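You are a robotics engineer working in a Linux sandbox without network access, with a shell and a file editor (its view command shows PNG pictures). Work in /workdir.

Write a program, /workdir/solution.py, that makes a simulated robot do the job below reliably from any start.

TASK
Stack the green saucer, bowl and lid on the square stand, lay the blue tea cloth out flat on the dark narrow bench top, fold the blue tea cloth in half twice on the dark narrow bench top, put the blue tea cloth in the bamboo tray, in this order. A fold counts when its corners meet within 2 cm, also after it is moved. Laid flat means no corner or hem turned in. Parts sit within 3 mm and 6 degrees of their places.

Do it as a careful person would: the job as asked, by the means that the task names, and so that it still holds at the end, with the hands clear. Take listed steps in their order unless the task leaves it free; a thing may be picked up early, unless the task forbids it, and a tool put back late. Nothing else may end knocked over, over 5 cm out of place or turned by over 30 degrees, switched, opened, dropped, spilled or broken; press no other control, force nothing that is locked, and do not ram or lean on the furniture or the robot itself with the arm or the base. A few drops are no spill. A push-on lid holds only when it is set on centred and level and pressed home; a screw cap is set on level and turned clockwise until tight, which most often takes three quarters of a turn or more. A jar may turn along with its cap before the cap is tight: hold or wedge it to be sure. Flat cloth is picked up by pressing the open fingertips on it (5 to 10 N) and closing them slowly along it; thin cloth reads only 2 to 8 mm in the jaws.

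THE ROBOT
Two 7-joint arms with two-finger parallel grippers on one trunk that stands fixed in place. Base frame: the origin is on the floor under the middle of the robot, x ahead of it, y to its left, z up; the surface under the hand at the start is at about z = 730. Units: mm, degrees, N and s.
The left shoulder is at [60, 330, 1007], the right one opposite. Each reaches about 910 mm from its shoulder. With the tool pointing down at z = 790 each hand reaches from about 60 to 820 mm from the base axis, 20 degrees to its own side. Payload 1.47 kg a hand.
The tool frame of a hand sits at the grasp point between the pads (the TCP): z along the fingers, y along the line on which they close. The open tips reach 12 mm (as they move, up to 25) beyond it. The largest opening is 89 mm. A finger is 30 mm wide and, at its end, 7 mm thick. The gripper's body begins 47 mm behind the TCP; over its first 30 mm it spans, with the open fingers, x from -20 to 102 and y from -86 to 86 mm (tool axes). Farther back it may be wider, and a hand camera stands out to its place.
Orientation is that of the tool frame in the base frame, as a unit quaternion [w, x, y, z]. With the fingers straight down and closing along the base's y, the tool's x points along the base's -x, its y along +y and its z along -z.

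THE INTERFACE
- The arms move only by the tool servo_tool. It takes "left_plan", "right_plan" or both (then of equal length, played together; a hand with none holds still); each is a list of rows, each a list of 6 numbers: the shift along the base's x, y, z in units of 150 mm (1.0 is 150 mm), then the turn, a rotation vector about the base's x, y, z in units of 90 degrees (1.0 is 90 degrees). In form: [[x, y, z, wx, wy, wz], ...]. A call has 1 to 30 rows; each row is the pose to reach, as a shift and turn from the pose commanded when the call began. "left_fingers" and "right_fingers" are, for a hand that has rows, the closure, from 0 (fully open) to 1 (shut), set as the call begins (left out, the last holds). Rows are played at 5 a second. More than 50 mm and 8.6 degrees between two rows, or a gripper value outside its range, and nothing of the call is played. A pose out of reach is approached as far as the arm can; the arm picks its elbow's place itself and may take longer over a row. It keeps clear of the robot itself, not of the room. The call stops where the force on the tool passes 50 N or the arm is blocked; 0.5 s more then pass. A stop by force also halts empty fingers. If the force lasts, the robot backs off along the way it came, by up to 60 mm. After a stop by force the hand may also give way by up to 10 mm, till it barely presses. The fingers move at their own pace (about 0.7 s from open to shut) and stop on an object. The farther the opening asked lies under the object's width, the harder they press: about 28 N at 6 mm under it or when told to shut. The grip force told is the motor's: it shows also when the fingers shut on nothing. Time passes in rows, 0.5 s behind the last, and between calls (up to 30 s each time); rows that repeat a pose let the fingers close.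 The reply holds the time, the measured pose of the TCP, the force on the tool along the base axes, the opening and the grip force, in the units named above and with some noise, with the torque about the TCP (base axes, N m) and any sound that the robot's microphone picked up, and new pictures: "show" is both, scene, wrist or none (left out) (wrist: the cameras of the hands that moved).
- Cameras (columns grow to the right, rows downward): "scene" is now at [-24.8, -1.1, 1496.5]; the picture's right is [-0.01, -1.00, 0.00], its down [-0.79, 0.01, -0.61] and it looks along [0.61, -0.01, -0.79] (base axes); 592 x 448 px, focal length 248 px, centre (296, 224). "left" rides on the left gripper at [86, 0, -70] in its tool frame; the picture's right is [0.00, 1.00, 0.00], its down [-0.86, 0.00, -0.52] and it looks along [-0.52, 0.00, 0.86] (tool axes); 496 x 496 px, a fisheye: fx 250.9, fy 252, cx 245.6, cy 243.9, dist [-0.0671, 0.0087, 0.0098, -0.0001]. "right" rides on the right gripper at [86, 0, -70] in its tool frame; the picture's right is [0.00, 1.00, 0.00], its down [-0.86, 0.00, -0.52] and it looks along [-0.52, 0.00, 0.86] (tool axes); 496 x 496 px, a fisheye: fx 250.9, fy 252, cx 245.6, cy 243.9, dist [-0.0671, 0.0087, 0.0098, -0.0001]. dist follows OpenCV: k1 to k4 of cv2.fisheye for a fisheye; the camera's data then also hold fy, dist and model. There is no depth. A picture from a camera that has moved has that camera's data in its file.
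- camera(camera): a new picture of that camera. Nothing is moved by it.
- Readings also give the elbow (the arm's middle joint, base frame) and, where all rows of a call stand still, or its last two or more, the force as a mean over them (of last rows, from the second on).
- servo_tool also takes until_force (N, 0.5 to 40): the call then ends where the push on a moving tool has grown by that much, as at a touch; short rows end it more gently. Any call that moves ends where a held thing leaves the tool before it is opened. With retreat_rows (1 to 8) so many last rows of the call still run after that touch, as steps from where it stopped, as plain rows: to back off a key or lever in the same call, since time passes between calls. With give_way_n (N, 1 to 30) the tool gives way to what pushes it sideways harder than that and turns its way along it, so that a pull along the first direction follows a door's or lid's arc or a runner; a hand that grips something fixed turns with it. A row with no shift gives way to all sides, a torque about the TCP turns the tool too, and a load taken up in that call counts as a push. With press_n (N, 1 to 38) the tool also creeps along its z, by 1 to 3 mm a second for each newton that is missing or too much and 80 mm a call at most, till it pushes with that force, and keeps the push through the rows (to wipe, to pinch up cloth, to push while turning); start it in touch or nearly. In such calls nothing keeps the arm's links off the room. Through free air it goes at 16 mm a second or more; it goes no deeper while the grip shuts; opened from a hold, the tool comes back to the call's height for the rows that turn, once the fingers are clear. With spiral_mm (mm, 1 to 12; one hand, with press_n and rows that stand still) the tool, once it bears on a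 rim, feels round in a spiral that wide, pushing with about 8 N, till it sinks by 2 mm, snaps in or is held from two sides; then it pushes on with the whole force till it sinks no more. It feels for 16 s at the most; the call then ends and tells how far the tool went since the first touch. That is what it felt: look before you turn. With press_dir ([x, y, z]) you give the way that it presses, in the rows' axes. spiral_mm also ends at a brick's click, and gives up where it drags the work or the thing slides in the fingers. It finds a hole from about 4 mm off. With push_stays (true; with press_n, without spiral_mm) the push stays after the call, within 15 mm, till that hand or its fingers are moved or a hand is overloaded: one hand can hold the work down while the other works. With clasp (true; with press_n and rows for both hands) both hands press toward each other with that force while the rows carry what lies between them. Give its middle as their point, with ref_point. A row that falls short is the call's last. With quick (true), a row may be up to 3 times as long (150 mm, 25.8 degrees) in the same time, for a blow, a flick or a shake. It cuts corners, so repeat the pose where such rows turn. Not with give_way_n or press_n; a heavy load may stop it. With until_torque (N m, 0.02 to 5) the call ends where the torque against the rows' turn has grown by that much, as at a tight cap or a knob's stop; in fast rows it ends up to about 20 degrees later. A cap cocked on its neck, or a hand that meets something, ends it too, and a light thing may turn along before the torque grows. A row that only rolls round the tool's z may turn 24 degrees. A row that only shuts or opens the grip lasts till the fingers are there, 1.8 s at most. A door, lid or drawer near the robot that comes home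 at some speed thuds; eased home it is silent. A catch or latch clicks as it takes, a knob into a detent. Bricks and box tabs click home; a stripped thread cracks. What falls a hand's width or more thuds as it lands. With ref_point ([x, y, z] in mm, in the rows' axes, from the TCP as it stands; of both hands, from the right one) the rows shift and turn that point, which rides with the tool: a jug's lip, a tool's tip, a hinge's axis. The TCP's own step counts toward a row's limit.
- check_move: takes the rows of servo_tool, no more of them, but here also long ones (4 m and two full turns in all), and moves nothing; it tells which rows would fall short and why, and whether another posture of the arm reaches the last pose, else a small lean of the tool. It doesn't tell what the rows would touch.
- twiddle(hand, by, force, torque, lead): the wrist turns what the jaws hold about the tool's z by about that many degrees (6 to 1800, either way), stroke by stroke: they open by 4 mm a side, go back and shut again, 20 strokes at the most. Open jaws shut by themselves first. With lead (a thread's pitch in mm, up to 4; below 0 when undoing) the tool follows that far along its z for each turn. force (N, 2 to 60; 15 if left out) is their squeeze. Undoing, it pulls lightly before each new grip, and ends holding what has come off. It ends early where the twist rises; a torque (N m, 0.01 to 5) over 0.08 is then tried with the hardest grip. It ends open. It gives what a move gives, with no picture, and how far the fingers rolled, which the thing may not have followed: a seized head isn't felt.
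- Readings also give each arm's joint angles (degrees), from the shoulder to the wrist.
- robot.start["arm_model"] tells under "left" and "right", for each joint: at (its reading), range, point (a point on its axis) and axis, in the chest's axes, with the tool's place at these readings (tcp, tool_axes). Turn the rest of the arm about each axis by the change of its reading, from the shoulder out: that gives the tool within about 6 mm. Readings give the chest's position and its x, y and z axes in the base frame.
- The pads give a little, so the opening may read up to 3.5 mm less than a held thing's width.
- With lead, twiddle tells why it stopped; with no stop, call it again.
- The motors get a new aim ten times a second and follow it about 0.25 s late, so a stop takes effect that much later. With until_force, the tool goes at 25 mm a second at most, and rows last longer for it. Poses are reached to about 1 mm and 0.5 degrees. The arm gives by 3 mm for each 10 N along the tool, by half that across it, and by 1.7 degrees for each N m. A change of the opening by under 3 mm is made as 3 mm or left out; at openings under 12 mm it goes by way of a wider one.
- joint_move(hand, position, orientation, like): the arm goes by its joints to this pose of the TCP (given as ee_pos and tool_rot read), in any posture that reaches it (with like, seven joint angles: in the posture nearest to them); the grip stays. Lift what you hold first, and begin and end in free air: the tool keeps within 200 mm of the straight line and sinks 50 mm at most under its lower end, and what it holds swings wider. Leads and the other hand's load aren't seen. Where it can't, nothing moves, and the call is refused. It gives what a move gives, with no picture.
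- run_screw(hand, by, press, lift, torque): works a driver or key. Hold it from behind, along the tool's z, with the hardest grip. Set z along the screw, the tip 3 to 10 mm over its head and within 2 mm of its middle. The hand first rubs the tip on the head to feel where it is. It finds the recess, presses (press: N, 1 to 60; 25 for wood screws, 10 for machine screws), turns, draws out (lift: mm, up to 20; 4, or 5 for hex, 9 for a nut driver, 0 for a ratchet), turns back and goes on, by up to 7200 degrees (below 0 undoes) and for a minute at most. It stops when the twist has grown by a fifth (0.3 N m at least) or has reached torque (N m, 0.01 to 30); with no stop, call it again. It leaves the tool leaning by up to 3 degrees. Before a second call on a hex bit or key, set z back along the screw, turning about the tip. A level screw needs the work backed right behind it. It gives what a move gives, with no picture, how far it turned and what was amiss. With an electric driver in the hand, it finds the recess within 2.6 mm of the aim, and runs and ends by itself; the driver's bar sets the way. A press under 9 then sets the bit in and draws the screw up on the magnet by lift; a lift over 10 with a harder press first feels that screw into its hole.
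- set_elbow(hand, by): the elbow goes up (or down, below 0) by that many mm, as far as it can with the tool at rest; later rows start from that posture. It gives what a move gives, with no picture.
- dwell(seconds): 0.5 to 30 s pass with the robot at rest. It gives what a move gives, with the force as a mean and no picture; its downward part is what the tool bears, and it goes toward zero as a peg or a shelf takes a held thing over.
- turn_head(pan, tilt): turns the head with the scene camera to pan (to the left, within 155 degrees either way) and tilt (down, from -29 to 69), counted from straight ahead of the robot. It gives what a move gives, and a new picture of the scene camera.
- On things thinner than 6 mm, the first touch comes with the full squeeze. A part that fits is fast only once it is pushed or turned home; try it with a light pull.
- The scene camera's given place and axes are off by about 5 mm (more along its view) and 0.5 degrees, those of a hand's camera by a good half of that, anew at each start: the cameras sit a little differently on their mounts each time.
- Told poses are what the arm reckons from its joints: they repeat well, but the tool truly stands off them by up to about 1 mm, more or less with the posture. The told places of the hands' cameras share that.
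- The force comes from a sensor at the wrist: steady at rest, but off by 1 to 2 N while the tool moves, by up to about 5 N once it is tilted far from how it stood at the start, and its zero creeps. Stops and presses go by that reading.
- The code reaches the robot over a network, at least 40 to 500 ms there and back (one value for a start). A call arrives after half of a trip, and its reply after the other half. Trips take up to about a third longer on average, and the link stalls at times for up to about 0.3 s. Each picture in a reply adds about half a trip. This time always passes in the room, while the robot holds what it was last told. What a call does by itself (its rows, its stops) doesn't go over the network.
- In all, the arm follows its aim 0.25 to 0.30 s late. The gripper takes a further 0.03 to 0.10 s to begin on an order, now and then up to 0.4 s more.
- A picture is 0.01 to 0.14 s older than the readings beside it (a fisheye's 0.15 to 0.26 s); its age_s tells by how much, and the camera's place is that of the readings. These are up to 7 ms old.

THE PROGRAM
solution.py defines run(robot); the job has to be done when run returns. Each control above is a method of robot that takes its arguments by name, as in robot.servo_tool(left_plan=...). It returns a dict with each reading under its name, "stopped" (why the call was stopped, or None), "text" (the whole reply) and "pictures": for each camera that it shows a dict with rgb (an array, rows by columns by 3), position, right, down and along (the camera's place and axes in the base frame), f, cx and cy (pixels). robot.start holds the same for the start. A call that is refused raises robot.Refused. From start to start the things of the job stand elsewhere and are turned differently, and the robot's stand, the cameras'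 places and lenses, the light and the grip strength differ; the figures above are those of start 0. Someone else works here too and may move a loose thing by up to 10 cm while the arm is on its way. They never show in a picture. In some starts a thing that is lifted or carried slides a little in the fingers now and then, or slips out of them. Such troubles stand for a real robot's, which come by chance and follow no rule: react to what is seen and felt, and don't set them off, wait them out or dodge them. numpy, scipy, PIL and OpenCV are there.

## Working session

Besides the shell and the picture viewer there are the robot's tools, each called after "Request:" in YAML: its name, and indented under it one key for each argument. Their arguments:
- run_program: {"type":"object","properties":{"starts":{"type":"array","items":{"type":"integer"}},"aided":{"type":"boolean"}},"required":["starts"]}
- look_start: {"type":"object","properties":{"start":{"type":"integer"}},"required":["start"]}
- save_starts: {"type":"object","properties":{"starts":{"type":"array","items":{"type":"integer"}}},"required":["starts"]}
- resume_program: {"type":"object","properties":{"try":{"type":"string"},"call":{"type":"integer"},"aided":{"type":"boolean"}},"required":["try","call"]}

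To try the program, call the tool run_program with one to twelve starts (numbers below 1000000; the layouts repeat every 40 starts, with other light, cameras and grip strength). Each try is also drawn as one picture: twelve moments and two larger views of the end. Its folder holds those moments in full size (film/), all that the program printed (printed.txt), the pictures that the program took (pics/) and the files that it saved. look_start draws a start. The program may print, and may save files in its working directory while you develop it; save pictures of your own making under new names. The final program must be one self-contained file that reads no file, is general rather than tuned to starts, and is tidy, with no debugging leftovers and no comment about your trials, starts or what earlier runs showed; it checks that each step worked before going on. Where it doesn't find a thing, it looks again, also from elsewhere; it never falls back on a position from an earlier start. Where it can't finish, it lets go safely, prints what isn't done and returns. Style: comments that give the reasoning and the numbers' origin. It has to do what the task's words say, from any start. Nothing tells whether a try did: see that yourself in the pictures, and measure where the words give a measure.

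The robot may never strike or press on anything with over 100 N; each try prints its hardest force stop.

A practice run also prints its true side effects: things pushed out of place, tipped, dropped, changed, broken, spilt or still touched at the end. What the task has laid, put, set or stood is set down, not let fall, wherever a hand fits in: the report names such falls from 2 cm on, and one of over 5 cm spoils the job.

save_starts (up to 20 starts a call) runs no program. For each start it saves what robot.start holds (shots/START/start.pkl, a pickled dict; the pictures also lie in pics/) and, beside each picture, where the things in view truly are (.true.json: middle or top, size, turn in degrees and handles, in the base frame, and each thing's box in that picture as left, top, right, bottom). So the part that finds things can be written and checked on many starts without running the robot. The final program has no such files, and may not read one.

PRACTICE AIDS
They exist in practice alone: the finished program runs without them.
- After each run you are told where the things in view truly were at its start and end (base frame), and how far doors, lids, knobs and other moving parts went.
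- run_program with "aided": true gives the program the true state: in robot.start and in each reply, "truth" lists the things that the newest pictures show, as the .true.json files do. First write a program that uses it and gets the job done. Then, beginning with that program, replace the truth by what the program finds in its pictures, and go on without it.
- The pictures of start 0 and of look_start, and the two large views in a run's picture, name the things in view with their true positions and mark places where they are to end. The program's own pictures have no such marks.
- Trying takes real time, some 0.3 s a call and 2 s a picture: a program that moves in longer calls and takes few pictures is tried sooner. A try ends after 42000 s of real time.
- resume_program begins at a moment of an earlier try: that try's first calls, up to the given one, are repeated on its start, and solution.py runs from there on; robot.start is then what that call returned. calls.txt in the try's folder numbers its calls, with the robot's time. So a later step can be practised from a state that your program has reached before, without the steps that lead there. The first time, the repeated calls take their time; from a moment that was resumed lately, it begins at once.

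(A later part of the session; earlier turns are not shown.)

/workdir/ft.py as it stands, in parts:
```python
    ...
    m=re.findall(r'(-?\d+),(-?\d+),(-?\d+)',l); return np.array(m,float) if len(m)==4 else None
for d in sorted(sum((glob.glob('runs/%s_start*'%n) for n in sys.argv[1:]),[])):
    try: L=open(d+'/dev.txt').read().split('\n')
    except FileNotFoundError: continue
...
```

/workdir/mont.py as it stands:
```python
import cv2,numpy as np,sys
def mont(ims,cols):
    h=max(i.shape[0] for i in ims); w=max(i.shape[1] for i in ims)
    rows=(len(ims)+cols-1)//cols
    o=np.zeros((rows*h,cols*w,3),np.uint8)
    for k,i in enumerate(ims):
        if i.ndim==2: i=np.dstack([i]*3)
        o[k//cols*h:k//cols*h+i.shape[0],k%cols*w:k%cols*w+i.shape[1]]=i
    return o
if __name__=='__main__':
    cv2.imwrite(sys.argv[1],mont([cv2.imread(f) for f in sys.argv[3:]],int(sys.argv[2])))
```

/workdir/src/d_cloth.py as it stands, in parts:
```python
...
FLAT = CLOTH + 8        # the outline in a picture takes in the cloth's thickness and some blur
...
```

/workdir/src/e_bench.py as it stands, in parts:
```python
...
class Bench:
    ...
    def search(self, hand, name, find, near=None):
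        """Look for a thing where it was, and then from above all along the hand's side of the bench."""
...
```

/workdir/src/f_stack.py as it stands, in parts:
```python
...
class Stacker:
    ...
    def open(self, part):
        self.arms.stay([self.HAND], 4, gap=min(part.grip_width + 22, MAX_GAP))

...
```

Request:
run_program:
  starts: [5,45,85,125,165,205,10,50,90,130,170,210]
  aided: true

```text
start 5: the program ran to its end; ended at 665 s after 314 calls; force stops 0; side effects: none; picture: runs/068_start5/film.png
truly, at the start (base frame, mm): square brewing stand middle [564.0, 241.0, 737.0], turned 133.0 degrees; green saucer middle [523.0, 412.0, 739.0], turned -14.0 degrees; brewing bowl middle [396.0, 398.0, 753.0], turned -38.0 degrees; brewing bowl lid middle [372.0, 276.0, 743.0], turned -160.0 degrees; blue tea cloth middle [547.0, -3.0, 748.0], its own corners [[526.0, -46.0, 733.0], [513.0, 74.0, 731.0], [614.0, 91.0, 731.0], [568.0, -135.0, 731.0]], 35% lying open; dark narrow bench top top [524.0, -265.0, 730.0], turned -90.0 degrees; cloth tray top [500.0, -255.0, 735.0], turned -90.0 degrees; bamboo tray middle [500.0, -255.0, 739.0], turned -90.0 degrees
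truly, at the end (base frame, mm): square brewing stand middle [564.0, 241.0, 737.0], turned 133.0 degrees; green saucer middle [523.0, 412.0, 739.0], turned -14.0 degrees; brewing bowl middle [396.0, 398.0, 753.0], turned -38.0 degrees; brewing bowl lid middle [372.0, 276.0, 743.0], turned -160.0 degrees; blue tea cloth middle [558.0, -2.0, 731.0], its own corners [[434.0, -144.0, 738.0], [423.0, 123.0, 732.0], [640.0, 142.0, 731.0], [648.0, -136.0, 731.0]], 89% lying open; dark narrow bench top top [524.0, -265.0, 730.0], turned -90.0 degrees; cloth tray top [500.0, -255.0, 735.0], turned -90.0 degrees; bamboo tray middle [500.0, -255.0, 739.0], turned -90.0 degrees; finished pagoda lantern middle [677.0, -530.0, 869.0], turned -90.0 degrees; large lantern roof middle [535.0, -500.0, 753.0], turned -90.0 degrees; upper lantern storey middle [410.0, -455.0, 750.0], turned -90.0 degrees
Spreading the cloth: there is no room for the hands; looking again.
Spreading the cloth: there is no room for the hands; looking again.
Spreading the cloth: there is no room for the hands; looking again.
Spreading the cloth: there is no room for the hands; looking again.
Spreading the cloth: there is no room for the hands; looking again.
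Spreading the cloth: there is no room for the hands; looking again.
Spreading the cloth: there is no room for the hands; looking again.
Spreading the cloth: there is no room for the hands; looking again.
Spreading the cloth: there is no room for the hands; looking again.
Spreading the cloth: there is no room for the hands; looking again.
FAILED the cloth could not be laid flat

start 45: the program ran to its end; ended at 524 s after 282 calls; force stops 0; side effects: none; picture: runs/068_start45/film.png
truly, at the start (base frame, mm): square brewing stand middle [564.0, 241.0, 737.0], turned 133.0 degrees; green saucer middle [523.0, 412.0, 739.0], turned -14.0 degrees; brewing bowl middle [396.0, 398.0, 753.0], turned -38.0 degrees; brewing bowl lid middle [372.0, 276.0, 743.0], turned -160.0 degrees; blue tea cloth middle [547.0, -3.0, 748.0], its own corners [[526.0, -46.0, 733.0], [513.0, 74.0, 731.0], [614.0, 91.0, 731.0], [568.0, -135.0, 731.0]], 35% lying open; dark narrow bench top top [524.0, -265.0, 730.0], turned -90.0 degrees; cloth tray top [500.0, -255.0, 735.0], turned -90.0 degrees; bamboo tray middle [500.0, -255.0, 739.0], turned -90.0 degrees; upper lantern storey middle [410.0, -455.0, 750.0], turned -90.0 degrees; large lantern roof middle [535.0, -500.0, 753.0], turned -90.0 degrees
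truly, at the end (base frame, mm): square brewing stand middle [564.0, 241.0, 737.0], turned 133.0 degrees; green saucer middle [523.0, 412.0, 739.0], turned -14.0 degrees; brewing bowl middle [396.0, 398.0, 753.0], turned -38.0 degrees; brewing bowl lid middle [372.0, 276.0, 743.0], turned -160.0 degrees; blue tea cloth middle [560.0, -9.0, 732.0], its own corners [[398.0, -113.0, 731.0], [463.0, 148.0, 732.0], [678.0, 106.0, 731.0], [639.0, -166.0, 731.0]], 90% lying open; dark narrow bench top top [524.0, -265.0, 730.0], turned -90.0 degrees; cloth tray top [500.0, -255.0, 735.0], turned -90.0 degrees; bamboo tray middle [500.0, -255.0, 739.0], turned -90.0 degrees; finished pagoda lantern middle [677.0, -530.0, 869.0], turned -90.0 degrees; large lantern roof middle [535.0, -500.0, 753.0], turned -90.0 degrees; upper lantern storey middle [410.0, -455.0, 750.0], turned -90.0 degrees
Spreading the cloth: there is no room for the hands; looking again.
Spreading the cloth: there is no room for the hands; looking again.
Spreading the cloth: there is no room for the hands; looking again.
Spreading the cloth: there is no room for the hands; looking again.
Spreading the cloth: there is no room for the hands; looking again.
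Spreading the cloth: there is no room for the hands; looking again.
Spreading the cloth: there is no room for the hands; looking again.
Spreading the cloth: there is no room for the hands; looking again.
Spreading the cloth: there is no room for the hands; looking again.
Spreading the cloth: there is no room for the hands; looking again.
Spreading the cloth: there is no room for the hands; looking again.
Spreading the cloth: there is no room for the hands; looking again.
FAILED the cloth could not be laid flat

start 85: the program ran to its end; ended at 644 s after 284 calls; force stops 0; side effects: none; picture: runs/068_start85/film.png
truly, at the start (base frame, mm): square brewing stand middle [564.0, 241.0, 737.0], turned 133.0 degrees; green saucer middle [523.0, 412.0, 739.0], turned -14.0 degrees; brewing bowl middle [396.0, 398.0, 753.0], turned -38.0 degrees; brewing bowl lid middle [372.0, 276.0, 743.0], turned -160.0 degrees; blue tea cloth middle [547.0, -3.0, 748.0], its own corners [[526.0, -46.0, 733.0], [513.0, 74.0, 731.0], [614.0, 91.0, 731.0], [568.0, -135.0, 731.0]], 35% lying open; dark narrow bench top top [524.0, -265.0, 730.0], turned -90.0 degrees; cloth tray top [500.0, -255.0, 735.0], turned -90.0 degrees; bamboo tray middle [500.0, -255.0, 739.0], turned -90.0 degrees; upper lantern storey middle [410.0, -455.0, 750.0], turned -90.0 degrees; large lantern roof middle [535.0, -500.0, 753.0], turned -90.0 degrees; finished pagoda lantern middle [677.0, -530.0, 869.0], turned -90.0 degrees
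truly, at the end (base frame, mm): square brewing stand middle [564.0, 241.0, 737.0], turned 133.0 degrees; green saucer middle [523.0, 412.0, 739.0], turned -14.0 degrees; brewing bowl middle [396.0, 398.0, 753.0], turned -38.0 degrees; brewing bowl lid middle [372.0, 276.0, 743.0], turned -160.0 degrees; blue tea cloth middle [449.0, -2.0, 733.0], its own corners [[319.0, -137.0, 731.0], [323.0, 138.0, 731.0], [518.0, 133.0, 731.0], [560.0, -130.0, 733.0]], 82% lying open; dark narrow bench top top [524.0, -265.0, 730.0], turned -90.0 degrees; cloth tray top [500.0, -255.0, 735.0], turned -90.0 degrees; upper lantern storey middle [410.0, -455.0, 750.0], turned -90.0 degrees; bamboo tray middle [500.0, -255.0, 739.0], turned -90.0 degrees; lantern floor middle [410.0, -555.0, 745.0], turned -90.0 degrees; large lantern roof middle [535.0, -500.0, 753.0], turned -90.0 degrees; finished pagoda lantern middle [677.0, -530.0, 869.0], turned -90.0 degrees; frog finial middle [400.0, -670.0, 746.0], turned -90.0 degrees; lantern plinth middle [539.0, -680.0, 748.0], turned -90.0 degrees
Spreading the cloth: there is no room for the hands; looking again.
Spreading the cloth: there is no room for the hands; looking again.
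Spreading the cloth: there is no room for the hands; looking again.
Spreading the cloth: there is no room for the hands; looking again.
Spreading the cloth: there is no room for the hands; looking again.
Spreading the cloth: there is no room for the hands; looking again.
Spreading the cloth: there is no room for the hands; looking again.

start 125: the program ran to its end; ended at 359 s after 157 calls; force stops 0; side effects: none; picture: runs/068_start125/film.png
truly, at the start (base frame, mm): square brewing stand middle [564.0, 241.0, 737.0], turned 133.0 degrees; green saucer middle [523.0, 413.0, 739.0], turned -14.0 degrees; brewing bowl middle [396.0, 399.0, 753.0], turned -38.0 degrees; brewing bowl lid middle [372.0, 276.0, 743.0], turned -160.0 degrees; blue tea cloth middle [547.0, -3.0, 748.0], its own corners [[526.0, -46.0, 733.0], [513.0, 74.0, 731.0], [614.0, 91.0, 731.0], [568.0, -135.0, 731.0]], 35% lying open; dark narrow bench top top [524.0, -265.0, 730.0], turned -90.0 degrees; cloth tray top [500.0, -255.0, 735.0], turned -90.0 degrees; bamboo tray middle [500.0, -255.0, 739.0], turned -90.0 degrees; upper lantern storey middle [410.0, -455.0, 750.0], turned -90.0 degrees; large lantern roof middle [535.0, -500.0, 753.0], turned -90.0 degrees
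truly, at the end (base frame, mm): square brewing stand middle [564.0, 241.0, 737.0], turned 133.0 degrees; green saucer middle [523.0, 413.0, 739.0], turned -14.0 degrees; brewing bowl middle [396.0, 399.0, 753.0], turned -38.0 degrees; brewing bowl lid middle [372.0, 276.0, 743.0], turned -160.0 degrees; blue tea cloth middle [500.0, -4.0, 733.0], its own corners [[377.0, -137.0, 735.0], [391.0, 134.0, 731.0], [584.0, 130.0, 731.0], [582.0, -136.0, 731.0]], 72% lying open; dark narrow bench top top [524.0, -265.0, 730.0], turned -90.0 degrees; cloth tray top [500.0, -255.0, 735.0], turned -90.0 degrees; upper lantern storey middle [410.0, -455.0, 750.0], turned -90.0 degrees; bamboo tray middle [500.0, -255.0, 739.0], turned -90.0 degrees; lantern floor middle [410.0, -555.0, 745.0], turned -90.0 degrees; large lantern roof middle [535.0, -500.0, 753.0], turned -90.0 degrees; finished pagoda lantern middle [678.0, -530.0, 869.0], turned -90.0 degrees; frog finial middle [400.0, -670.0, 746.0], turned -90.0 degrees; lantern plinth middle [540.0, -680.0, 748.0], turned -90.0 degrees

start 165: the program ran to its end; ended at 358 s after 163 calls; force stops 0; side effects: none; picture: runs/068_start165/film.png
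truly, at the start (base frame, mm): square brewing stand middle [564.0, 241.0, 737.0], turned 133.0 degrees; green saucer middle [523.0, 413.0, 739.0], turned -14.0 degrees; brewing bowl middle [396.0, 399.0, 753.0], turned -38.0 degrees; brewing bowl lid middle [372.0, 276.0, 743.0], turned -160.0 degrees; blue tea cloth middle [547.0, -3.0, 748.0], its own corners [[526.0, -46.0, 733.0], [513.0, 74.0, 731.0], [614.0, 91.0, 731.0], [568.0, -135.0, 731.0]], 35% lying open; dark narrow bench top top [524.0, -265.0, 730.0], turned -90.0 degrees; cloth tray top [500.0, -255.0, 735.0], turned -90.0 degrees; bamboo tray middle [500.0, -255.0, 739.0], turned -90.0 degrees; lotus bud middle [427.0, 713.0, 796.0], turned -90.0 degrees
truly, at the end (base frame, mm): square brewing stand middle [564.0, 241.0, 737.0], turned 133.0 degrees; green saucer middle [523.0, 413.0, 739.0], turned -14.0 degrees; brewing bowl middle [396.0, 399.0, 753.0], turned -38.0 degrees; brewing bowl lid middle [372.0, 276.0, 743.0], turned -160.0 degrees; blue tea cloth middle [466.0, -1.0, 736.0], its own corners [[568.0, -132.0, 731.0], [344.0, -133.0, 731.0], [344.0, 140.0, 731.0], [572.0, 132.0, 731.0]], 78% lying open; dark narrow bench top top [524.0, -265.0, 730.0], turned -90.0 degrees; cloth tray top [500.0, -255.0, 735.0], turned -90.0 degrees; upper lantern storey middle [410.0, -455.0, 750.0], turned -90.0 degrees; bamboo tray middle [500.0, -255.0, 739.0], turned -90.0 degrees; lantern floor middle [410.0, -555.0, 745.0], turned -90.0 degrees; large lantern roof middle [535.0, -500.0, 753.0], turned -90.0 degrees; finished pagoda lantern middle [678.0, -530.0, 869.0], turned -90.0 degrees; frog finial middle [400.0, -670.0, 746.0], turned -90.0 degrees; lantern plinth middle [540.0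, -680.0, 748.0], turned -90.0 degrees
Spreading the cloth: there is no room for the hands; looking again.
Spreading the cloth: there is no room for the hands; looking again.
Spreading the cloth: there is no room for the hands; looking again.
Spreading the cloth: there is no room for the hands; looking again.
Spreading the cloth: there is no room for the hands; looking again.

start 205: the program ran to its end; ended at 291 s after 129 calls; force stops 0; side effects: none; picture: runs/068_start205/film.png
truly, at the start (base frame, mm): square brewing stand middle [564.0, 241.0, 737.0], turned 133.0 degrees; green saucer middle [523.0, 413.0, 739.0], turned -14.0 degrees; brewing bowl middle [396.0, 399.0, 753.0], turned -38.0 degrees; brewing bowl lid middle [372.0, 276.0, 743.0], turned -160.0 degrees; blue tea cloth middle [547.0, -3.0, 748.0], its own corners [[526.0, -46.0, 733.0], [513.0, 74.0, 731.0], [614.0, 91.0, 731.0], [568.0, -135.0, 731.0]], 35% lying open; dark narrow bench top top [524.0, -265.0, 730.0], turned -90.0 degrees; cloth tray top [500.0, -255.0, 735.0], turned -90.0 degrees; bamboo tray middle [500.0, -255.0, 739.0], turned -90.0 degrees
truly, at the end (base frame, mm): square brewing stand middle [564.0, 241.0, 737.0], turned 133.0 degrees; green saucer middle [523.0, 413.0, 739.0], turned -14.0 degrees; brewing bowl middle [396.0, 399.0, 753.0], turned -38.0 degrees; brewing bowl lid middle [372.0, 276.0, 743.0], turned -160.0 degrees; blue tea cloth middle [485.0, 0.0, 731.0], its own corners [[361.0, -138.0, 732.0], [364.0, 138.0, 731.0], [585.0, 134.0, 731.0], [584.0, -136.0, 731.0]], 80% lying open; dark narrow bench top top [524.0, -265.0, 730.0], turned -90.0 degrees; cloth tray top [500.0, -255.0, 735.0], turned -90.0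 degrees; upper lantern storey middle [410.0, -455.0, 750.0], turned -90.0 degrees; lantern floor middle [410.0, -555.0, 745.0], turned -90.0 degrees; bamboo tray middle [500.0, -255.0, 739.0], turned -90.0 degrees; large lantern roof middle [535.0, -500.0, 753.0], turned -90.0 degrees; finished pagoda lantern middle [678.0, -530.0, 869.0], turned -90.0 degrees; frog finial middle [400.0, -670.0, 746.0], turned -90.0 degrees; lantern plinth middle [540.0, -680.0, 748.0], turned -90.0 degrees

start 10: the program ran to its end; ended at 564 s after 271 calls; force stops 0; side effects: none; picture: runs/068_start10/film.png
truly, at the start (base frame, mm): square brewing stand middle [607.0, 270.0, 737.0], turned 23.0 degrees; green saucer middle [586.0, 449.0, 739.0], turned -70.0 degrees; brewing bowl middle [383.0, 388.0, 753.0], turned 5.0 degrees; brewing bowl lid middle [444.0, 269.0, 743.0], turned -145.0 degrees; blue tea cloth middle [504.0, 3.0, 746.0], its own corners [[521.0, -26.0, 731.0], [468.0, 58.0, 731.0], [574.0, 94.0, 731.0], [561.0, -113.0, 731.0]], 32% lying open; dark narrow bench top top [524.0, -265.0, 730.0], turned -90.0 degrees; cloth tray top [500.0, -255.0, 735.0], turned -90.0 degrees; bamboo tray middle [500.0, -255.0, 739.0], turned -90.0 degrees; upper lantern storey middle [410.0, -455.0, 750.0], turned -90.0 degrees
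truly, at the end (base frame, mm): square brewing stand middle [607.0, 270.0, 737.0], turned 23.0 degrees; green saucer middle [586.0, 449.0, 739.0], turned -70.0 degrees; brewing bowl middle [383.0, 388.0, 753.0], turned 5.0 degrees; brewing bowl lid middle [444.0, 269.0, 743.0], turned -145.0 degrees; blue tea cloth middle [467.0, 12.0, 731.0], its own corners [[353.0, -129.0, 731.0], [359.0, 144.0, 731.0], [549.0, 150.0, 731.0], [548.0, -120.0, 731.0]], 70% lying open; dark narrow bench top top [524.0, -265.0, 730.0], turned -90.0 degrees; cloth tray top [500.0, -255.0, 735.0], turned -90.0 degrees; upper lantern storey middle [410.0, -455.0, 750.0], turned -90.0 degrees; bamboo tray middle [500.0, -255.0, 739.0], turned -90.0 degrees; lantern floor middle [410.0, -555.0, 745.0], turned -90.0 degrees; large lantern roof middle [535.0, -500.0, 753.0], turned -90.0 degrees; finished pagoda lantern middle [678.0, -530.0, 869.0], turned -90.0 degrees; frog finial middle [400.0, -670.0, 746.0], turned -90.0 degrees; lantern plinth middle [540.0, -680.0, 748.0], turned -90.0 degrees
Spreading the cloth: there is no room for the hands; looking again.
Spreading the cloth: there is no room for the hands; looking again.
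Spreading the cloth: there is no room for the hands; looking again.
Spreading the cloth: there is no room for the hands; looking again.
Spreading the cloth: there is no room for the hands; looking again.
Spreading the cloth: there is no room for the hands; looking again.
Spreading the cloth: there is no room for the hands; looking again.
Spreading the cloth: there is no room for the hands; looking again.
Spreading the cloth: there is no room for the hands; looking again.
Spreading the cloth: there is no room for the hands; looking again.
Spreading the cloth: there is no room for the hands; looking again.
Spreading the cloth: there is no room for the hands; looking again.
Spreading the cloth: there is no room for the hands; looking again.
Spreading the cloth: there is no room for the hands; looking again.
Spreading the cloth: there is no room for the hands; looking again.
FAILED the cloth could not be laid flat

start 50: the program ran to its end; ended at 828 s after 341 calls; force stops 0; side effects: none; picture: runs/068_start50/film.png
truly, at the start (base frame, mm): square brewing stand middle [607.0, 270.0, 737.0], turned 23.0 degrees; green saucer middle [586.0, 449.0, 739.0], turned -70.0 degrees; brewing bowl middle [383.0, 388.0, 753.0], turned 5.0 degrees; brewing bowl lid middle [444.0, 269.0, 743.0], turned -145.0 degrees; blue tea cloth middle [504.0, 3.0, 746.0], its own corners [[521.0, -26.0, 731.0], [468.0, 58.0, 731.0], [574.0, 94.0, 731.0], [561.0, -113.0, 731.0]], 32% lying open; dark narrow bench top top [524.0, -265.0, 730.0], turned -90.0 degrees; cloth tray top [500.0, -255.0, 735.0], turned -90.0 degrees; bamboo tray middle [500.0, -255.0, 739.0], turned -90.0 degrees
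truly, at the end (base frame, mm): square brewing stand middle [607.0, 270.0, 737.0], turned 23.0 degrees; green saucer middle [586.0, 449.0, 739.0], turned -70.0 degrees; brewing bowl middle [383.0, 388.0, 753.0], turned 5.0 degrees; brewing bowl lid middle [444.0, 269.0, 743.0], turned -145.0 degrees; blue tea cloth middle [480.0, -2.0, 734.0], its own corners [[375.0, -143.0, 731.0], [371.0, 124.0, 731.0], [509.0, 130.0, 731.0], [548.0, -103.0, 733.0]], 64% lying open; dark narrow bench top top [524.0, -265.0, 730.0], turned -90.0 degrees; cloth tray top [501.0, -257.0, 735.0], turned -91.0 degrees; bamboo tray middle [501.0, -257.0, 739.0], turned -91.0 degrees; upper lantern storey middle [410.0, -455.0, 750.0], turned -90.0 degrees; large lantern roof middle [535.0, -500.0, 753.0], turned -90.0 degrees
Spreading the cloth: there is no room for the hands; looking again.
Spreading the cloth: there is no room for the hands; looking again.
Spreading the cloth: there is no room for the hands; looking again.
Spreading the cloth: there is no room for the hands; looking again.
Spreading the cloth: there is no room for the hands; looking again.
Spreading the cloth: there is no room for the hands; looking again.
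Spreading the cloth: there is no room for the hands; looking again.
Spreading the cloth: there is no room for the hands; looking again.
Spreading the cloth: there is no room for the hands; looking again.
Spreading the cloth: there is no room for the hands; looking again.
Spreading the cloth: the arms would meet; looking again.
Spreading the cloth: the arms would meet; looking again.
Spreading the cloth: the fingers are empty; looking again.
FAILED the cloth could not be laid flat

start 90: the program ran to its end; ended at 806 s after 351 calls; force stops 0; side effects: none; picture: runs/068_start90/film.png
truly, at the start (base frame, mm): square brewing stand middle [607.0, 270.0, 737.0], turned 23.0 degrees; green saucer middle [586.0, 449.0, 739.0], turned -70.0 degrees; brewing bowl middle [383.0, 388.0, 753.0], turned 5.0 degrees; brewing bowl lid middle [444.0, 269.0, 743.0], turned -145.0 degrees; blue tea cloth middle [504.0, 3.0, 746.0], its own corners [[521.0, -26.0, 731.0], [468.0, 58.0, 731.0], [574.0, 94.0, 731.0], [561.0, -113.0, 731.0]], 32% lying open; dark narrow bench top top [524.0, -265.0, 730.0], turned -90.0 degrees; cloth tray top [500.0, -255.0, 735.0], turned -90.0 degrees; bamboo tray middle [500.0, -255.0, 739.0], turned -90.0 degrees; finished pagoda lantern middle [678.0, -530.0, 869.0], turned -90.0 degrees; large lantern roof middle [535.0, -500.0, 753.0], turned -90.0 degrees; upper lantern storey middle [410.0, -455.0, 750.0], turned -90.0 degrees
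truly, at the end (base frame, mm): square brewing stand middle [607.0, 270.0, 737.0], turned 23.0 degrees; green saucer middle [586.0, 449.0, 739.0], turned -70.0 degrees; brewing bowl middle [383.0, 388.0, 753.0], turned 5.0 degrees; brewing bowl lid middle [444.0, 269.0, 743.0], turned -145.0 degrees; blue tea cloth middle [572.0, 24.0, 732.0], its own corners [[686.0, 138.0, 731.0], [676.0, -113.0, 731.0], [411.0, -81.0, 731.0], [482.0, 181.0, 742.0]], 90% lying open; dark narrow bench top top [524.0, -265.0, 730.0], turned -90.0 degrees; cloth tray top [500.0, -255.0, 735.0], turned -90.0 degrees; upper lantern storey middle [410.0, -455.0, 750.0], turned -90.0 degrees; bamboo tray middle [500.0, -255.0, 739.0], turned -90.0 degrees; lantern floor middle [410.0, -555.0, 745.0], turned -90.0 degrees; large lantern roof middle [535.0, -500.0, 753.0], turned -90.0 degrees; finished pagoda lantern middle [678.0, -530.0, 869.0], turned -90.0 degrees; frog finial middle [400.0, -670.0, 746.0], turned -90.0 degrees; lantern plinth middle [540.0, -680.0, 748.0], turned -90.0 degrees
Spreading the cloth: there is no room for the hands; looking again.
Spreading the cloth: there is no room for the hands; looking again.
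Spreading the cloth: there is no room for the hands; looking again.
Spreading the cloth: there is no room for the hands; looking again.
Spreading the cloth: there is no room for the hands; looking again.
Spreading the cloth: there is no room for the hands; looking again.
FAILED the cloth could not be laid flat

start 130: the program ran to its end; ended at 319 s after 141 calls; force stops 0; side effects: none; picture: runs/068_start130/film.png
truly, at the start (base frame, mm): square brewing stand middle [607.0, 269.0, 737.0], turned 23.0 degrees; green saucer middle [586.0, 449.0, 739.0], turned -70.0 degrees; brewing bowl middle [383.0, 388.0, 753.0], turned 5.0 degrees; brewing bowl lid middle [444.0, 268.0, 743.0], turned -145.0 degrees; blue tea cloth middle [504.0, 2.0, 746.0], its own corners [[521.0, -26.0, 731.0], [468.0, 58.0, 731.0], [574.0, 94.0, 731.0], [561.0, -114.0, 731.0]], 32% lying open; dark narrow bench top top [524.0, -265.0, 730.0], turned -90.0 degrees; cloth tray top [500.0, -255.0, 735.0], turned -90.0 degrees; bamboo tray middle [500.0, -255.0, 739.0], turned -90.0 degrees
truly, at the end (base frame, mm): square brewing stand middle [607.0, 269.0, 737.0], turned 23.0 degrees; green saucer middle [586.0, 449.0, 739.0], turned -70.0 degrees; brewing bowl middle [383.0, 388.0, 753.0], turned 5.0 degrees; brewing bowl lid middle [444.0, 268.0, 743.0], turned -145.0 degrees; blue tea cloth middle [486.0, 11.0, 734.0], its own corners [[368.0, -129.0, 731.0], [378.0, 142.0, 731.0], [585.0, 150.0, 731.0], [580.0, -114.0, 731.0]], 76% lying open; dark narrow bench top top [524.0, -265.0, 730.0], turned -90.0 degrees; cloth tray top [500.0, -255.0, 735.0], turned -90.0 degrees; upper lantern storey middle [410.0, -455.0, 750.0], turned -90.0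 degrees; lantern floor middle [410.0, -555.0, 745.0], turned -90.0 degrees; bamboo tray middle [500.0, -255.0, 739.0], turned -90.0 degrees; large lantern roof middle [535.0, -500.0, 753.0], turned -90.0 degrees; finished pagoda lantern middle [677.0, -530.0, 869.0], turned -90.0 degrees; frog finial middle [400.0, -670.0, 746.0], turned -90.0 degrees; lantern plinth middle [539.0, -680.0, 748.0], turned -90.0 degrees

start 170: the program ran to its end; ended at 597 s after 258 calls; force stops 0; side effects: none; picture: runs/068_start170/film.png
truly, at the start (base frame, mm): square brewing stand middle [607.0, 270.0, 737.0], turned 23.0 degrees; green saucer middle [586.0, 449.0, 739.0], turned -70.0 degrees; brewing bowl middle [383.0, 388.0, 753.0], turned 5.0 degrees; brewing bowl lid middle [444.0, 269.0, 743.0], turned -145.0 degrees; blue tea cloth middle [504.0, 3.0, 746.0], its own corners [[521.0, -26.0, 731.0], [468.0, 58.0, 731.0], [574.0, 94.0, 731.0], [561.0, -113.0, 731.0]], 32% lying open; dark narrow bench top top [524.0, -265.0, 730.0], turned -90.0 degrees; cloth tray top [500.0, -255.0, 735.0], turned -90.0 degrees; bamboo tray middle [500.0, -255.0, 739.0], turned -90.0 degrees
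truly, at the end (base frame, mm): square brewing stand middle [607.0, 270.0, 737.0], turned 23.0 degrees; green saucer middle [586.0, 449.0, 739.0], turned -70.0 degrees; brewing bowl middle [383.0, 388.0, 753.0], turned 5.0 degrees; brewing bowl lid middle [444.0, 269.0, 743.0], turned -145.0 degrees; blue tea cloth middle [476.0, 18.0, 734.0], its own corners [[545.0, -116.0, 731.0], [357.0, -119.0, 731.0], [346.0, 153.0, 731.0], [541.0, 156.0, 734.0]], 78% lying open; dark narrow bench top top [524.0, -265.0, 730.0], turned -90.0 degrees; cloth tray top [500.0, -255.0, 735.0], turned -90.0 degrees; upper lantern storey middle [410.0, -455.0, 750.0], turned -90.0 degrees; lantern floor middle [410.0, -555.0, 745.0], turned -90.0 degrees; bamboo tray middle [500.0, -255.0, 739.0], turned -90.0 degrees; large lantern roof middle [535.0, -500.0, 753.0], turned -90.0 degrees; finished pagoda lantern middle [678.0, -530.0, 869.0], turned -90.0 degrees; frog finial middle [400.0, -670.0, 746.0], turned -90.0 degrees; lantern plinth middle [540.0, -680.0, 748.0], turned -90.0 degrees

start 210: the program ran to its end; ended at 632 s after 262 calls; force stops 0; side effects: none; picture: runs/068_start210/film.png
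truly, at the start (base frame, mm): square brewing stand middle [607.0, 269.0, 737.0], turned 23.0 degrees; green saucer middle [586.0, 449.0, 739.0], turned -70.0 degrees; brewing bowl middle [383.0, 388.0, 753.0], turned 5.0 degrees; brewing bowl lid middle [444.0, 268.0, 743.0], turned -145.0 degrees; blue tea cloth middle [504.0, 2.0, 746.0], its own corners [[521.0, -26.0, 731.0], [468.0, 58.0, 731.0], [574.0, 94.0, 731.0], [561.0, -114.0, 731.0]], 32% lying open; dark narrow bench top top [524.0, -265.0, 730.0], turned -90.0 degrees; cloth tray top [500.0, -255.0, 735.0], turned -90.0 degrees; bamboo tray middle [500.0, -255.0, 739.0], turned -90.0 degrees; upper lantern storey middle [410.0, -455.0, 750.0], turned -90.0 degrees; lotus bud middle [427.0, 712.0, 796.0], turned -90.0 degrees
truly, at the end (base frame, mm): square brewing stand middle [607.0, 269.0, 737.0], turned 23.0 degrees; green saucer middle [586.0, 449.0, 739.0], turned -70.0 degrees; brewing bowl middle [383.0, 388.0, 753.0], turned 5.0 degrees; brewing bowl lid middle [444.0, 268.0, 743.0], turned -145.0 degrees; blue tea cloth middle [454.0, 16.0, 732.0], its own corners [[338.0, -140.0, 731.0], [303.0, 132.0, 731.0], [573.0, 168.0, 731.0], [608.0, -100.0, 731.0]], 99% lying open; dark narrow bench top top [524.0, -265.0, 730.0], turned -90.0 degrees; cloth tray top [500.0, -255.0, 735.0], turned -90.0 degrees; upper lantern storey middle [410.0, -455.0, 750.0], turned -90.0 degrees; bamboo tray middle [500.0, -255.0, 739.0], turned -90.0 degrees; lantern floor middle [410.0, -555.0, 745.0], turned -90.0 degrees; large lantern roof middle [535.0, -500.0, 753.0], turned -90.0 degrees; finished pagoda lantern middle [677.0, -530.0, 869.0], turned -90.0 degrees; frog finial middle [400.0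, -670.0, 746.0], turned -90.0 degrees; lantern plinth middle [539.0, -680.0, 748.0], turned -90.0 degrees
```

```bash
cd /workdir; cat > ls1.py <<'E'
# ls1.py run: depths seen after each lay and each later step
import sys,glob,re
for d in sorted(glob.glob('runs/%s_start*'%sys.argv[1]),key=lambda d:(int(d.split('start')[1])//40,d)):
    o=[]
    for l in open(d+'/dev.txt'):
        if l.startswith('  variant'): o.append('\n    V'+l.split()[1])
        m=re.search(r'\| d (\d+) (\d+) w (\d+) (\d+) dent (\S+)',l)
        if m and o: o.append('%s/%s'%(m[1],m[2])+('' if float(m[5])<8 else '(%.0f)'%float(m[5])))
        elif o and l.startswith('  !!'): o.append('!'+l.split()[-1][:4])
        elif o and re.match('  (fetch|pull|shake)|FLAT',l): o.append(l.split()[0])
        elif o and l.startswith('   heights'): o.append('h%d'%max(map(float,re.findall(r'[\d.]+',l))))
    s=' '.join(o); s=re.sub(r'(\S+ !hand )(\S+ !hand )+',r'\1.. ',s)
    print(d[5:],s)
E
python3 ls1.py 068
```

```text
068_start10 
    V0 209/224(10) 
    V0 161/213(16) pull 186/289(35) 
    V0 197/199 197/198 195/198 !hand .. 195/197 fetch 196/197 196/198 195/198 !hand .. 195/198 fetch 195/197 196/197 194/199 !hand .. 194/198 fetch
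068_start5 
    V0 235/245 244/245 247/245 248/247 !hand .. 248/247 fetch 251/245 252/246 249/248 251/249 250/248 !hand .. 251/248 fetch 250/247 250/248 250/248 251/250 251/248 !hand .. 251/248 fetch 250/247 250/248 250/248
068_start45 
    V1 241/239(14) 242/249(13) 245/251(13) 247/252(12) !hand .. 247/252(12) fetch 245/251(12) 250/253(11) 249/254(10) 249/255(9) !hand .. 249/254(9) fetch 245/254(11) 251/254(10) 250/255(8) 251/255(8) !hand .. 251/255(9) fetch 245/255(10) 251/254(10) 251/256(8)
068_start50 
    V1 227/232(19) 
    V1 219/246(28) 
    V1 207/243(12) 220/243(10) 221/240(10) !hand .. 220/240(10) fetch 241/258(12) 253/257(10) 253/257(10) !hand .. 253/257(9) fetch 251/285(19) !meet 250/285(19) !meet 249/286(19) pull 251/283(12) 
    V1 261/227(19) 
    V1 224/227(17) 
    V1 240/214(26) pull 282/204(28) !empt 276/223(24) 
    V1
068_start85 
    V2 233/252(9) 246/261(12) 247/258(12) 247/256(13) !hand .. 248/255(13) fetch 238/281(10) 241/272(10) fetch 240/276(20) pull 245/272 
    V2 242/245(13) 254/257(14) 258/257(16) 259/257(16) 258/257(15) !hand .. 258/257(16) fetch 275/276(8) 278/276 h4 FLAT 
    V2 225/239(8)
068_start90 
    V2 236/224(24) 
    V2 276/263(19) 
    V2 213/230(9) 219/247(15) 219/247(11) !hand .. 219/246(11) fetch 247/257(12) 252/258(18) fetch 249/254(18) pull 254/256(16) 253/259(16) 253/259(17) fetch 250/262(17) pull 255/254(15) 253/259(16) 253/260(17) fetch 249/263(17) 
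    V2 260/275(10) 
    V2 243/251(15) 246/259(12) 246/258(13) 246/258(13) 247/258(12) !hand
068_start125 
    V3 249/237(8) pull 269/243(9) 
    V3 229/202(21) pull 226/272(11) 265/268(8) 277/276 h3 FLAT 
    V3 196/215(8)
068_start130 
    V3 243/241(20) 
    V3 222/209(18) pull 233/278(9) 280/268 277/276 h7 FLAT 
    V3 220/221
068_start165 
    V4 222/216(9) 276/209(14) 249/274(14) !hand .. 249/275(14) fetch 273/272(12) 278/278 h11 FLAT 
    V4 227/222(9)
068_start170 
    V4 234/224(18) pull 282/248(11) 
    V4 277/231(18) pull 271/273(12) 275/275(10) 277/274(10) 277/276(9) 280/276(9) 280/278(9) 281/277(9) 281/277(8) 
    V4 228/214(13) 279/275(8) 281/278 h6 FLAT 
    V4 231/216(10)
068_start205 
    V5 254/259 pull 252/275 281/269 279/279 h6 FLAT 
    V5 227/226
068_start210 
    V5 246/247(13) pull 282/258(14) 
    V5 235/233(11) 270/278(10) 275/277(9) 275/276(9) 276/278(9) 276/277(8) 277/277(8) 276/279(8) 
    V5 224/210(13) 277/264(13) 279/266(12) 277/269(10) 280/274 h5 FLAT fetch 278/277
```

```bash
cd /workdir; cat > lv.py <<'E'
# lv.py run: look indices just after each lay
import sys,glob,re
o=[]
for d in sorted(glob.glob('runs/%s_start*'%sys.argv[1]),key=lambda d:(int(d.split('start')[1])//40,d)):
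    n=0; nxt=False; k=[]
    for l in open(d+'/dev.txt'):
        if l.startswith('  variant') or l.startswith('  take'): nxt=True
        if re.match(r' #\d+ see',l):
            if nxt: k.append(n)
            nxt=False; n+=1
    o.append('%s:%s:'%(sys.argv[1],d.split('start')[1])+':'.join(map(str,k[:int(sys.argv[2])])))
print(' '.join(o))
E
python3 hv.py 6 260 $(python3 lv.py 068 2)
```

```text
(no output)
```

View /workdir/v/a.png

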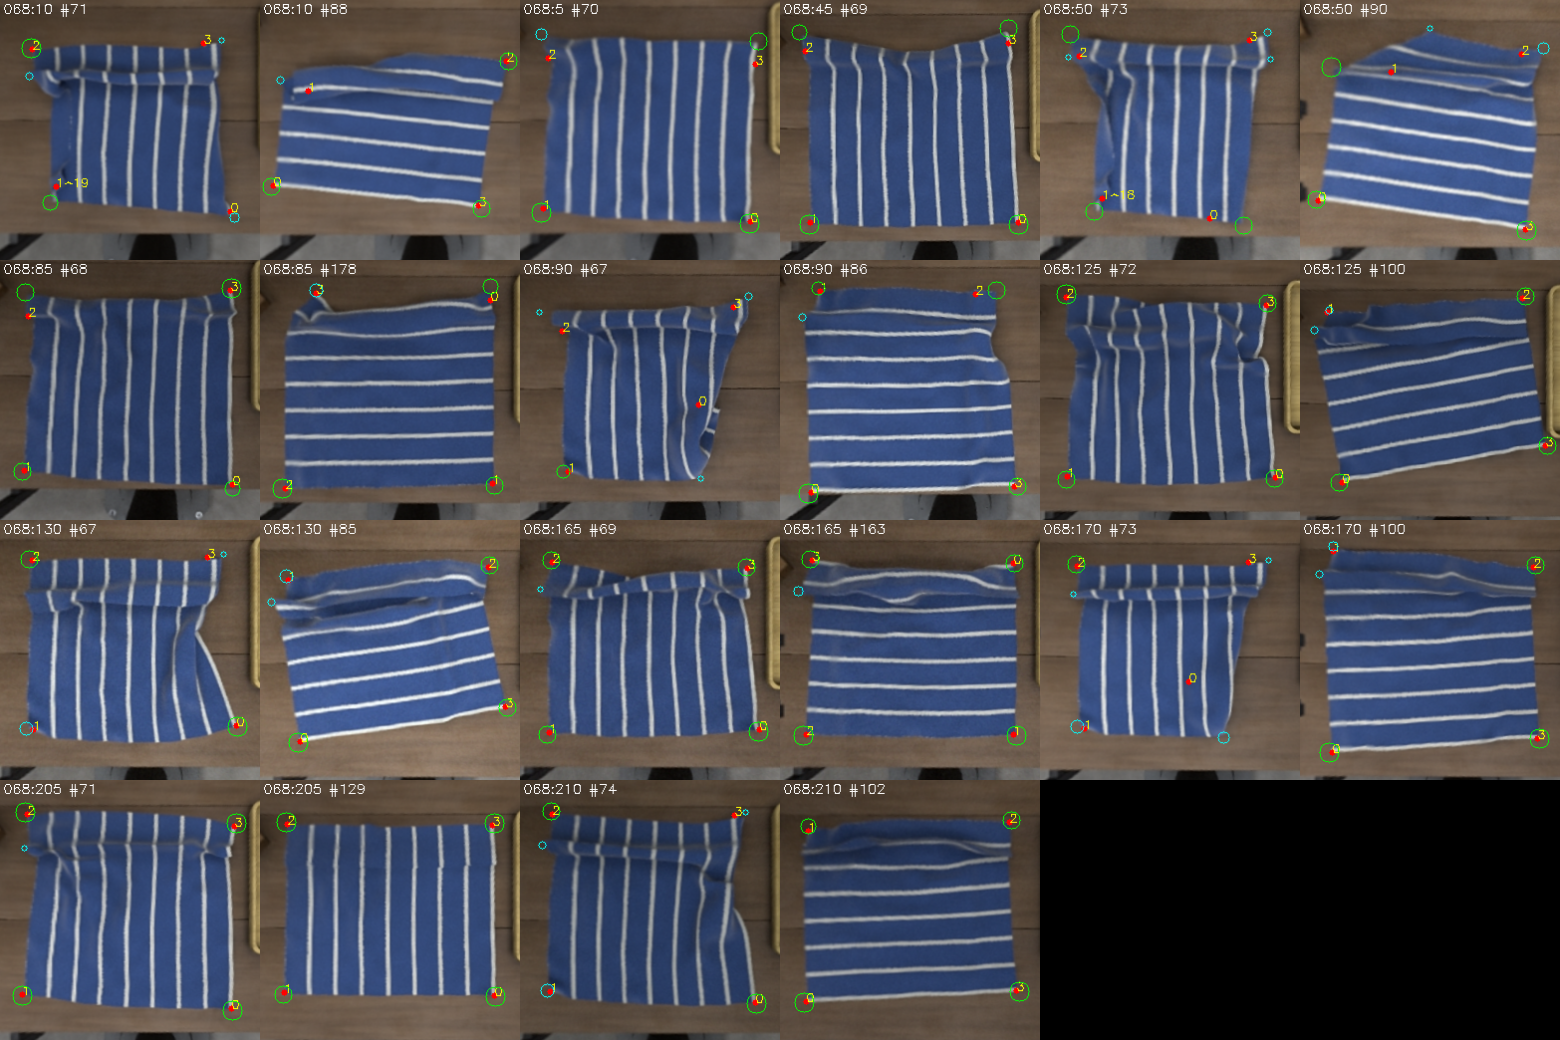

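```bash
cd /workdir; python3 hv.py 5 310 068:210:3:4:5:6:-7:-6:-5:-4:-3 068:170:4:5:6:7:12 068:205:4; sed -n '/variant/,$p' runs/068_start210/dev.txt | grep -v "^pairs\|awkw" | cut -c1-175 | head -32
```

```text
  variant 5
 #74 see     gap 39.7 39.7 | 341,-141,1 356,126,4 588,125,1 587,-114,1 top26 op0.80 L 267 232 239 247 D 363 333 | d 246 247 w 276 241 dent 12.8
  pull [376. 116. 184.] [ 571.  111. -187.] to 270
 #84 see     gap 0.0 0.0 | 340,-143,1 329,130,1 597,136,1 595,-101,1 top25 op0.89 L 273 268 237 258 D 379 352 | d 282 258 w 281 239 dent 13.7
  take [346.  85. 179.   0.   0.] [ 581.   87. -181.    0.    0.]
 #90 pinched gap 1.9 2.5 | 337,-131,1 327,113,1 598,125,1 600,-73,1 top25 op0.82 L 244 271 198 269 D 366 330 
 #92 taut    gap 1.9 2.5 | 441,148,49 461,143,243 470,-118,231 468,-123,63 top281 op0.12 L 195 261 168 273 D 324 321 
  variant 5
 #102 see     gap 40.0 40.3 | 353,150,1 577,147,1 589,-117,1 367,-127,1 top27 op0.82 L 224 264 222 277 D 356 345 | d 235 233 w 279 273 dent 11.2
 #114 see     gap 0.0 0.0 | 361,155,1 624,150,1 636,-116,1 366,-123,1 top12 op0.97 L 263 266 270 278 D 386 376 | d 270 278 w 276 280 dent 10.3
 #125 see     gap 0.0 0.0 | 358,152,1 627,152,1 636,-117,1 363,-125,1 top9 op0.99 L 269 269 273 277 D 387 383 | d 275 277 w 277 283 dent 9.2
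 #136 see     gap 0.0 0.0 | 357,152,1 628,152,1 636,-117,1 364,-125,1 top9 op0.99 L 271 269 272 277 D 388 383 | d 275 276 w 277 283 dent 8.9
 #147 see     gap 0.0 0.0 | 356,152,1 628,152,1 638,-118,1 364,-125,1 top9 op0.99 L 272 270 274 277 D 390 383 | d 276 278 w 277 284 dent 8.8
 #158 see     gap 0.0 0.0 | 356,151,1 628,153,1 638,-118,1 363,-126,1 top8 op0.99 L 272 271 275 277 D 390 385 | d 276 277 w 277 285 dent 8.5
 #170 see     gap 0.0 0.0 | 354,151,1 628,153,1 637,-118,1 363,-126,1 top7 op0.99 L 274 271 274 277 D 390 385 | d 277 277 w 278 285 dent 8.1
 #181 see     gap 0.0 0.0 | 355,151,1 628,152,1 638,-118,1 363,-126,1 top8 op0.99 L 273 270 275 277 D 390 384 | d 276 279 w 277 285 dent 8.4
  take [616. -71. 185.   0.  -0.] [ 381.  -77. -180.    0.    0.]
 #187 pinched gap 2.5 2.5 | 357,133,1 629,133,1 639,-106,1 366,-116,1 top13 op0.90 L 272 239 273 249 D 370 362 
 #189 taut    gap 2.5 2.5 | 464,-122,59 445,150,64 460,155,227 465,-115,227 top281 op0.07 L 273 164 270 168 D 324 312 
  variant 5
 #202 see     gap 40.3 40.3 | 359,-120,1 371,153,1 588,152,1 583,-111,1 top15 op0.77 L 273 217 263 224 D 356 339 | d 224 210 w 277 278 dent 12.7
 #215 see     gap 0.0 0.0 | 379,-133,1 373,141,1 645,154,1 656,-112,1 top14 op0.96 L 274 272 266 278 D 391 380 | d 277 264 w 278 281 dent 12.7
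 #227 see     gap 0.0 0.0 | 396,-142,1 379,132,1 648,156,1 671,-112,1 top14 op0.98 L 275 270 269 277 D 390 381 | d 279 266 w 278 282 dent 12.4
 #239 see     gap 0.0 0.0 | 412,-152,1 383,122,1 650,157,1 686,-110,1 top14 op0.98 L 276 269 269 277 D 390 382 | d 277 269 w 278 282 dent 10.1
 #250 see     gap 0.0 0.0 | 414,-153,1 380,121,1 651,156,1 689,-112,1 top9 op0.99 L 276 273 271 278 D 389 387 | d 280 274 w 279 281 dent 6.6
   heights [2. 5. 2. 4.]
FLAT
  fetch [-82.  14.]
 #262 see     gap 40.0 0.0 | 338,-140,1 303,132,1 573,168,1 608,-100,1 top8 op0.99 L 274 272 270 273 D 387 383 | d 278 277 w 280 277 dent 7.7
 #262 END     gap 40.0 0.0 | 338,-140,1 303,132,1 573,168,1 608,-100,1 top8 op0.99 L 274 272 270 273 D 387 383 real 889
```

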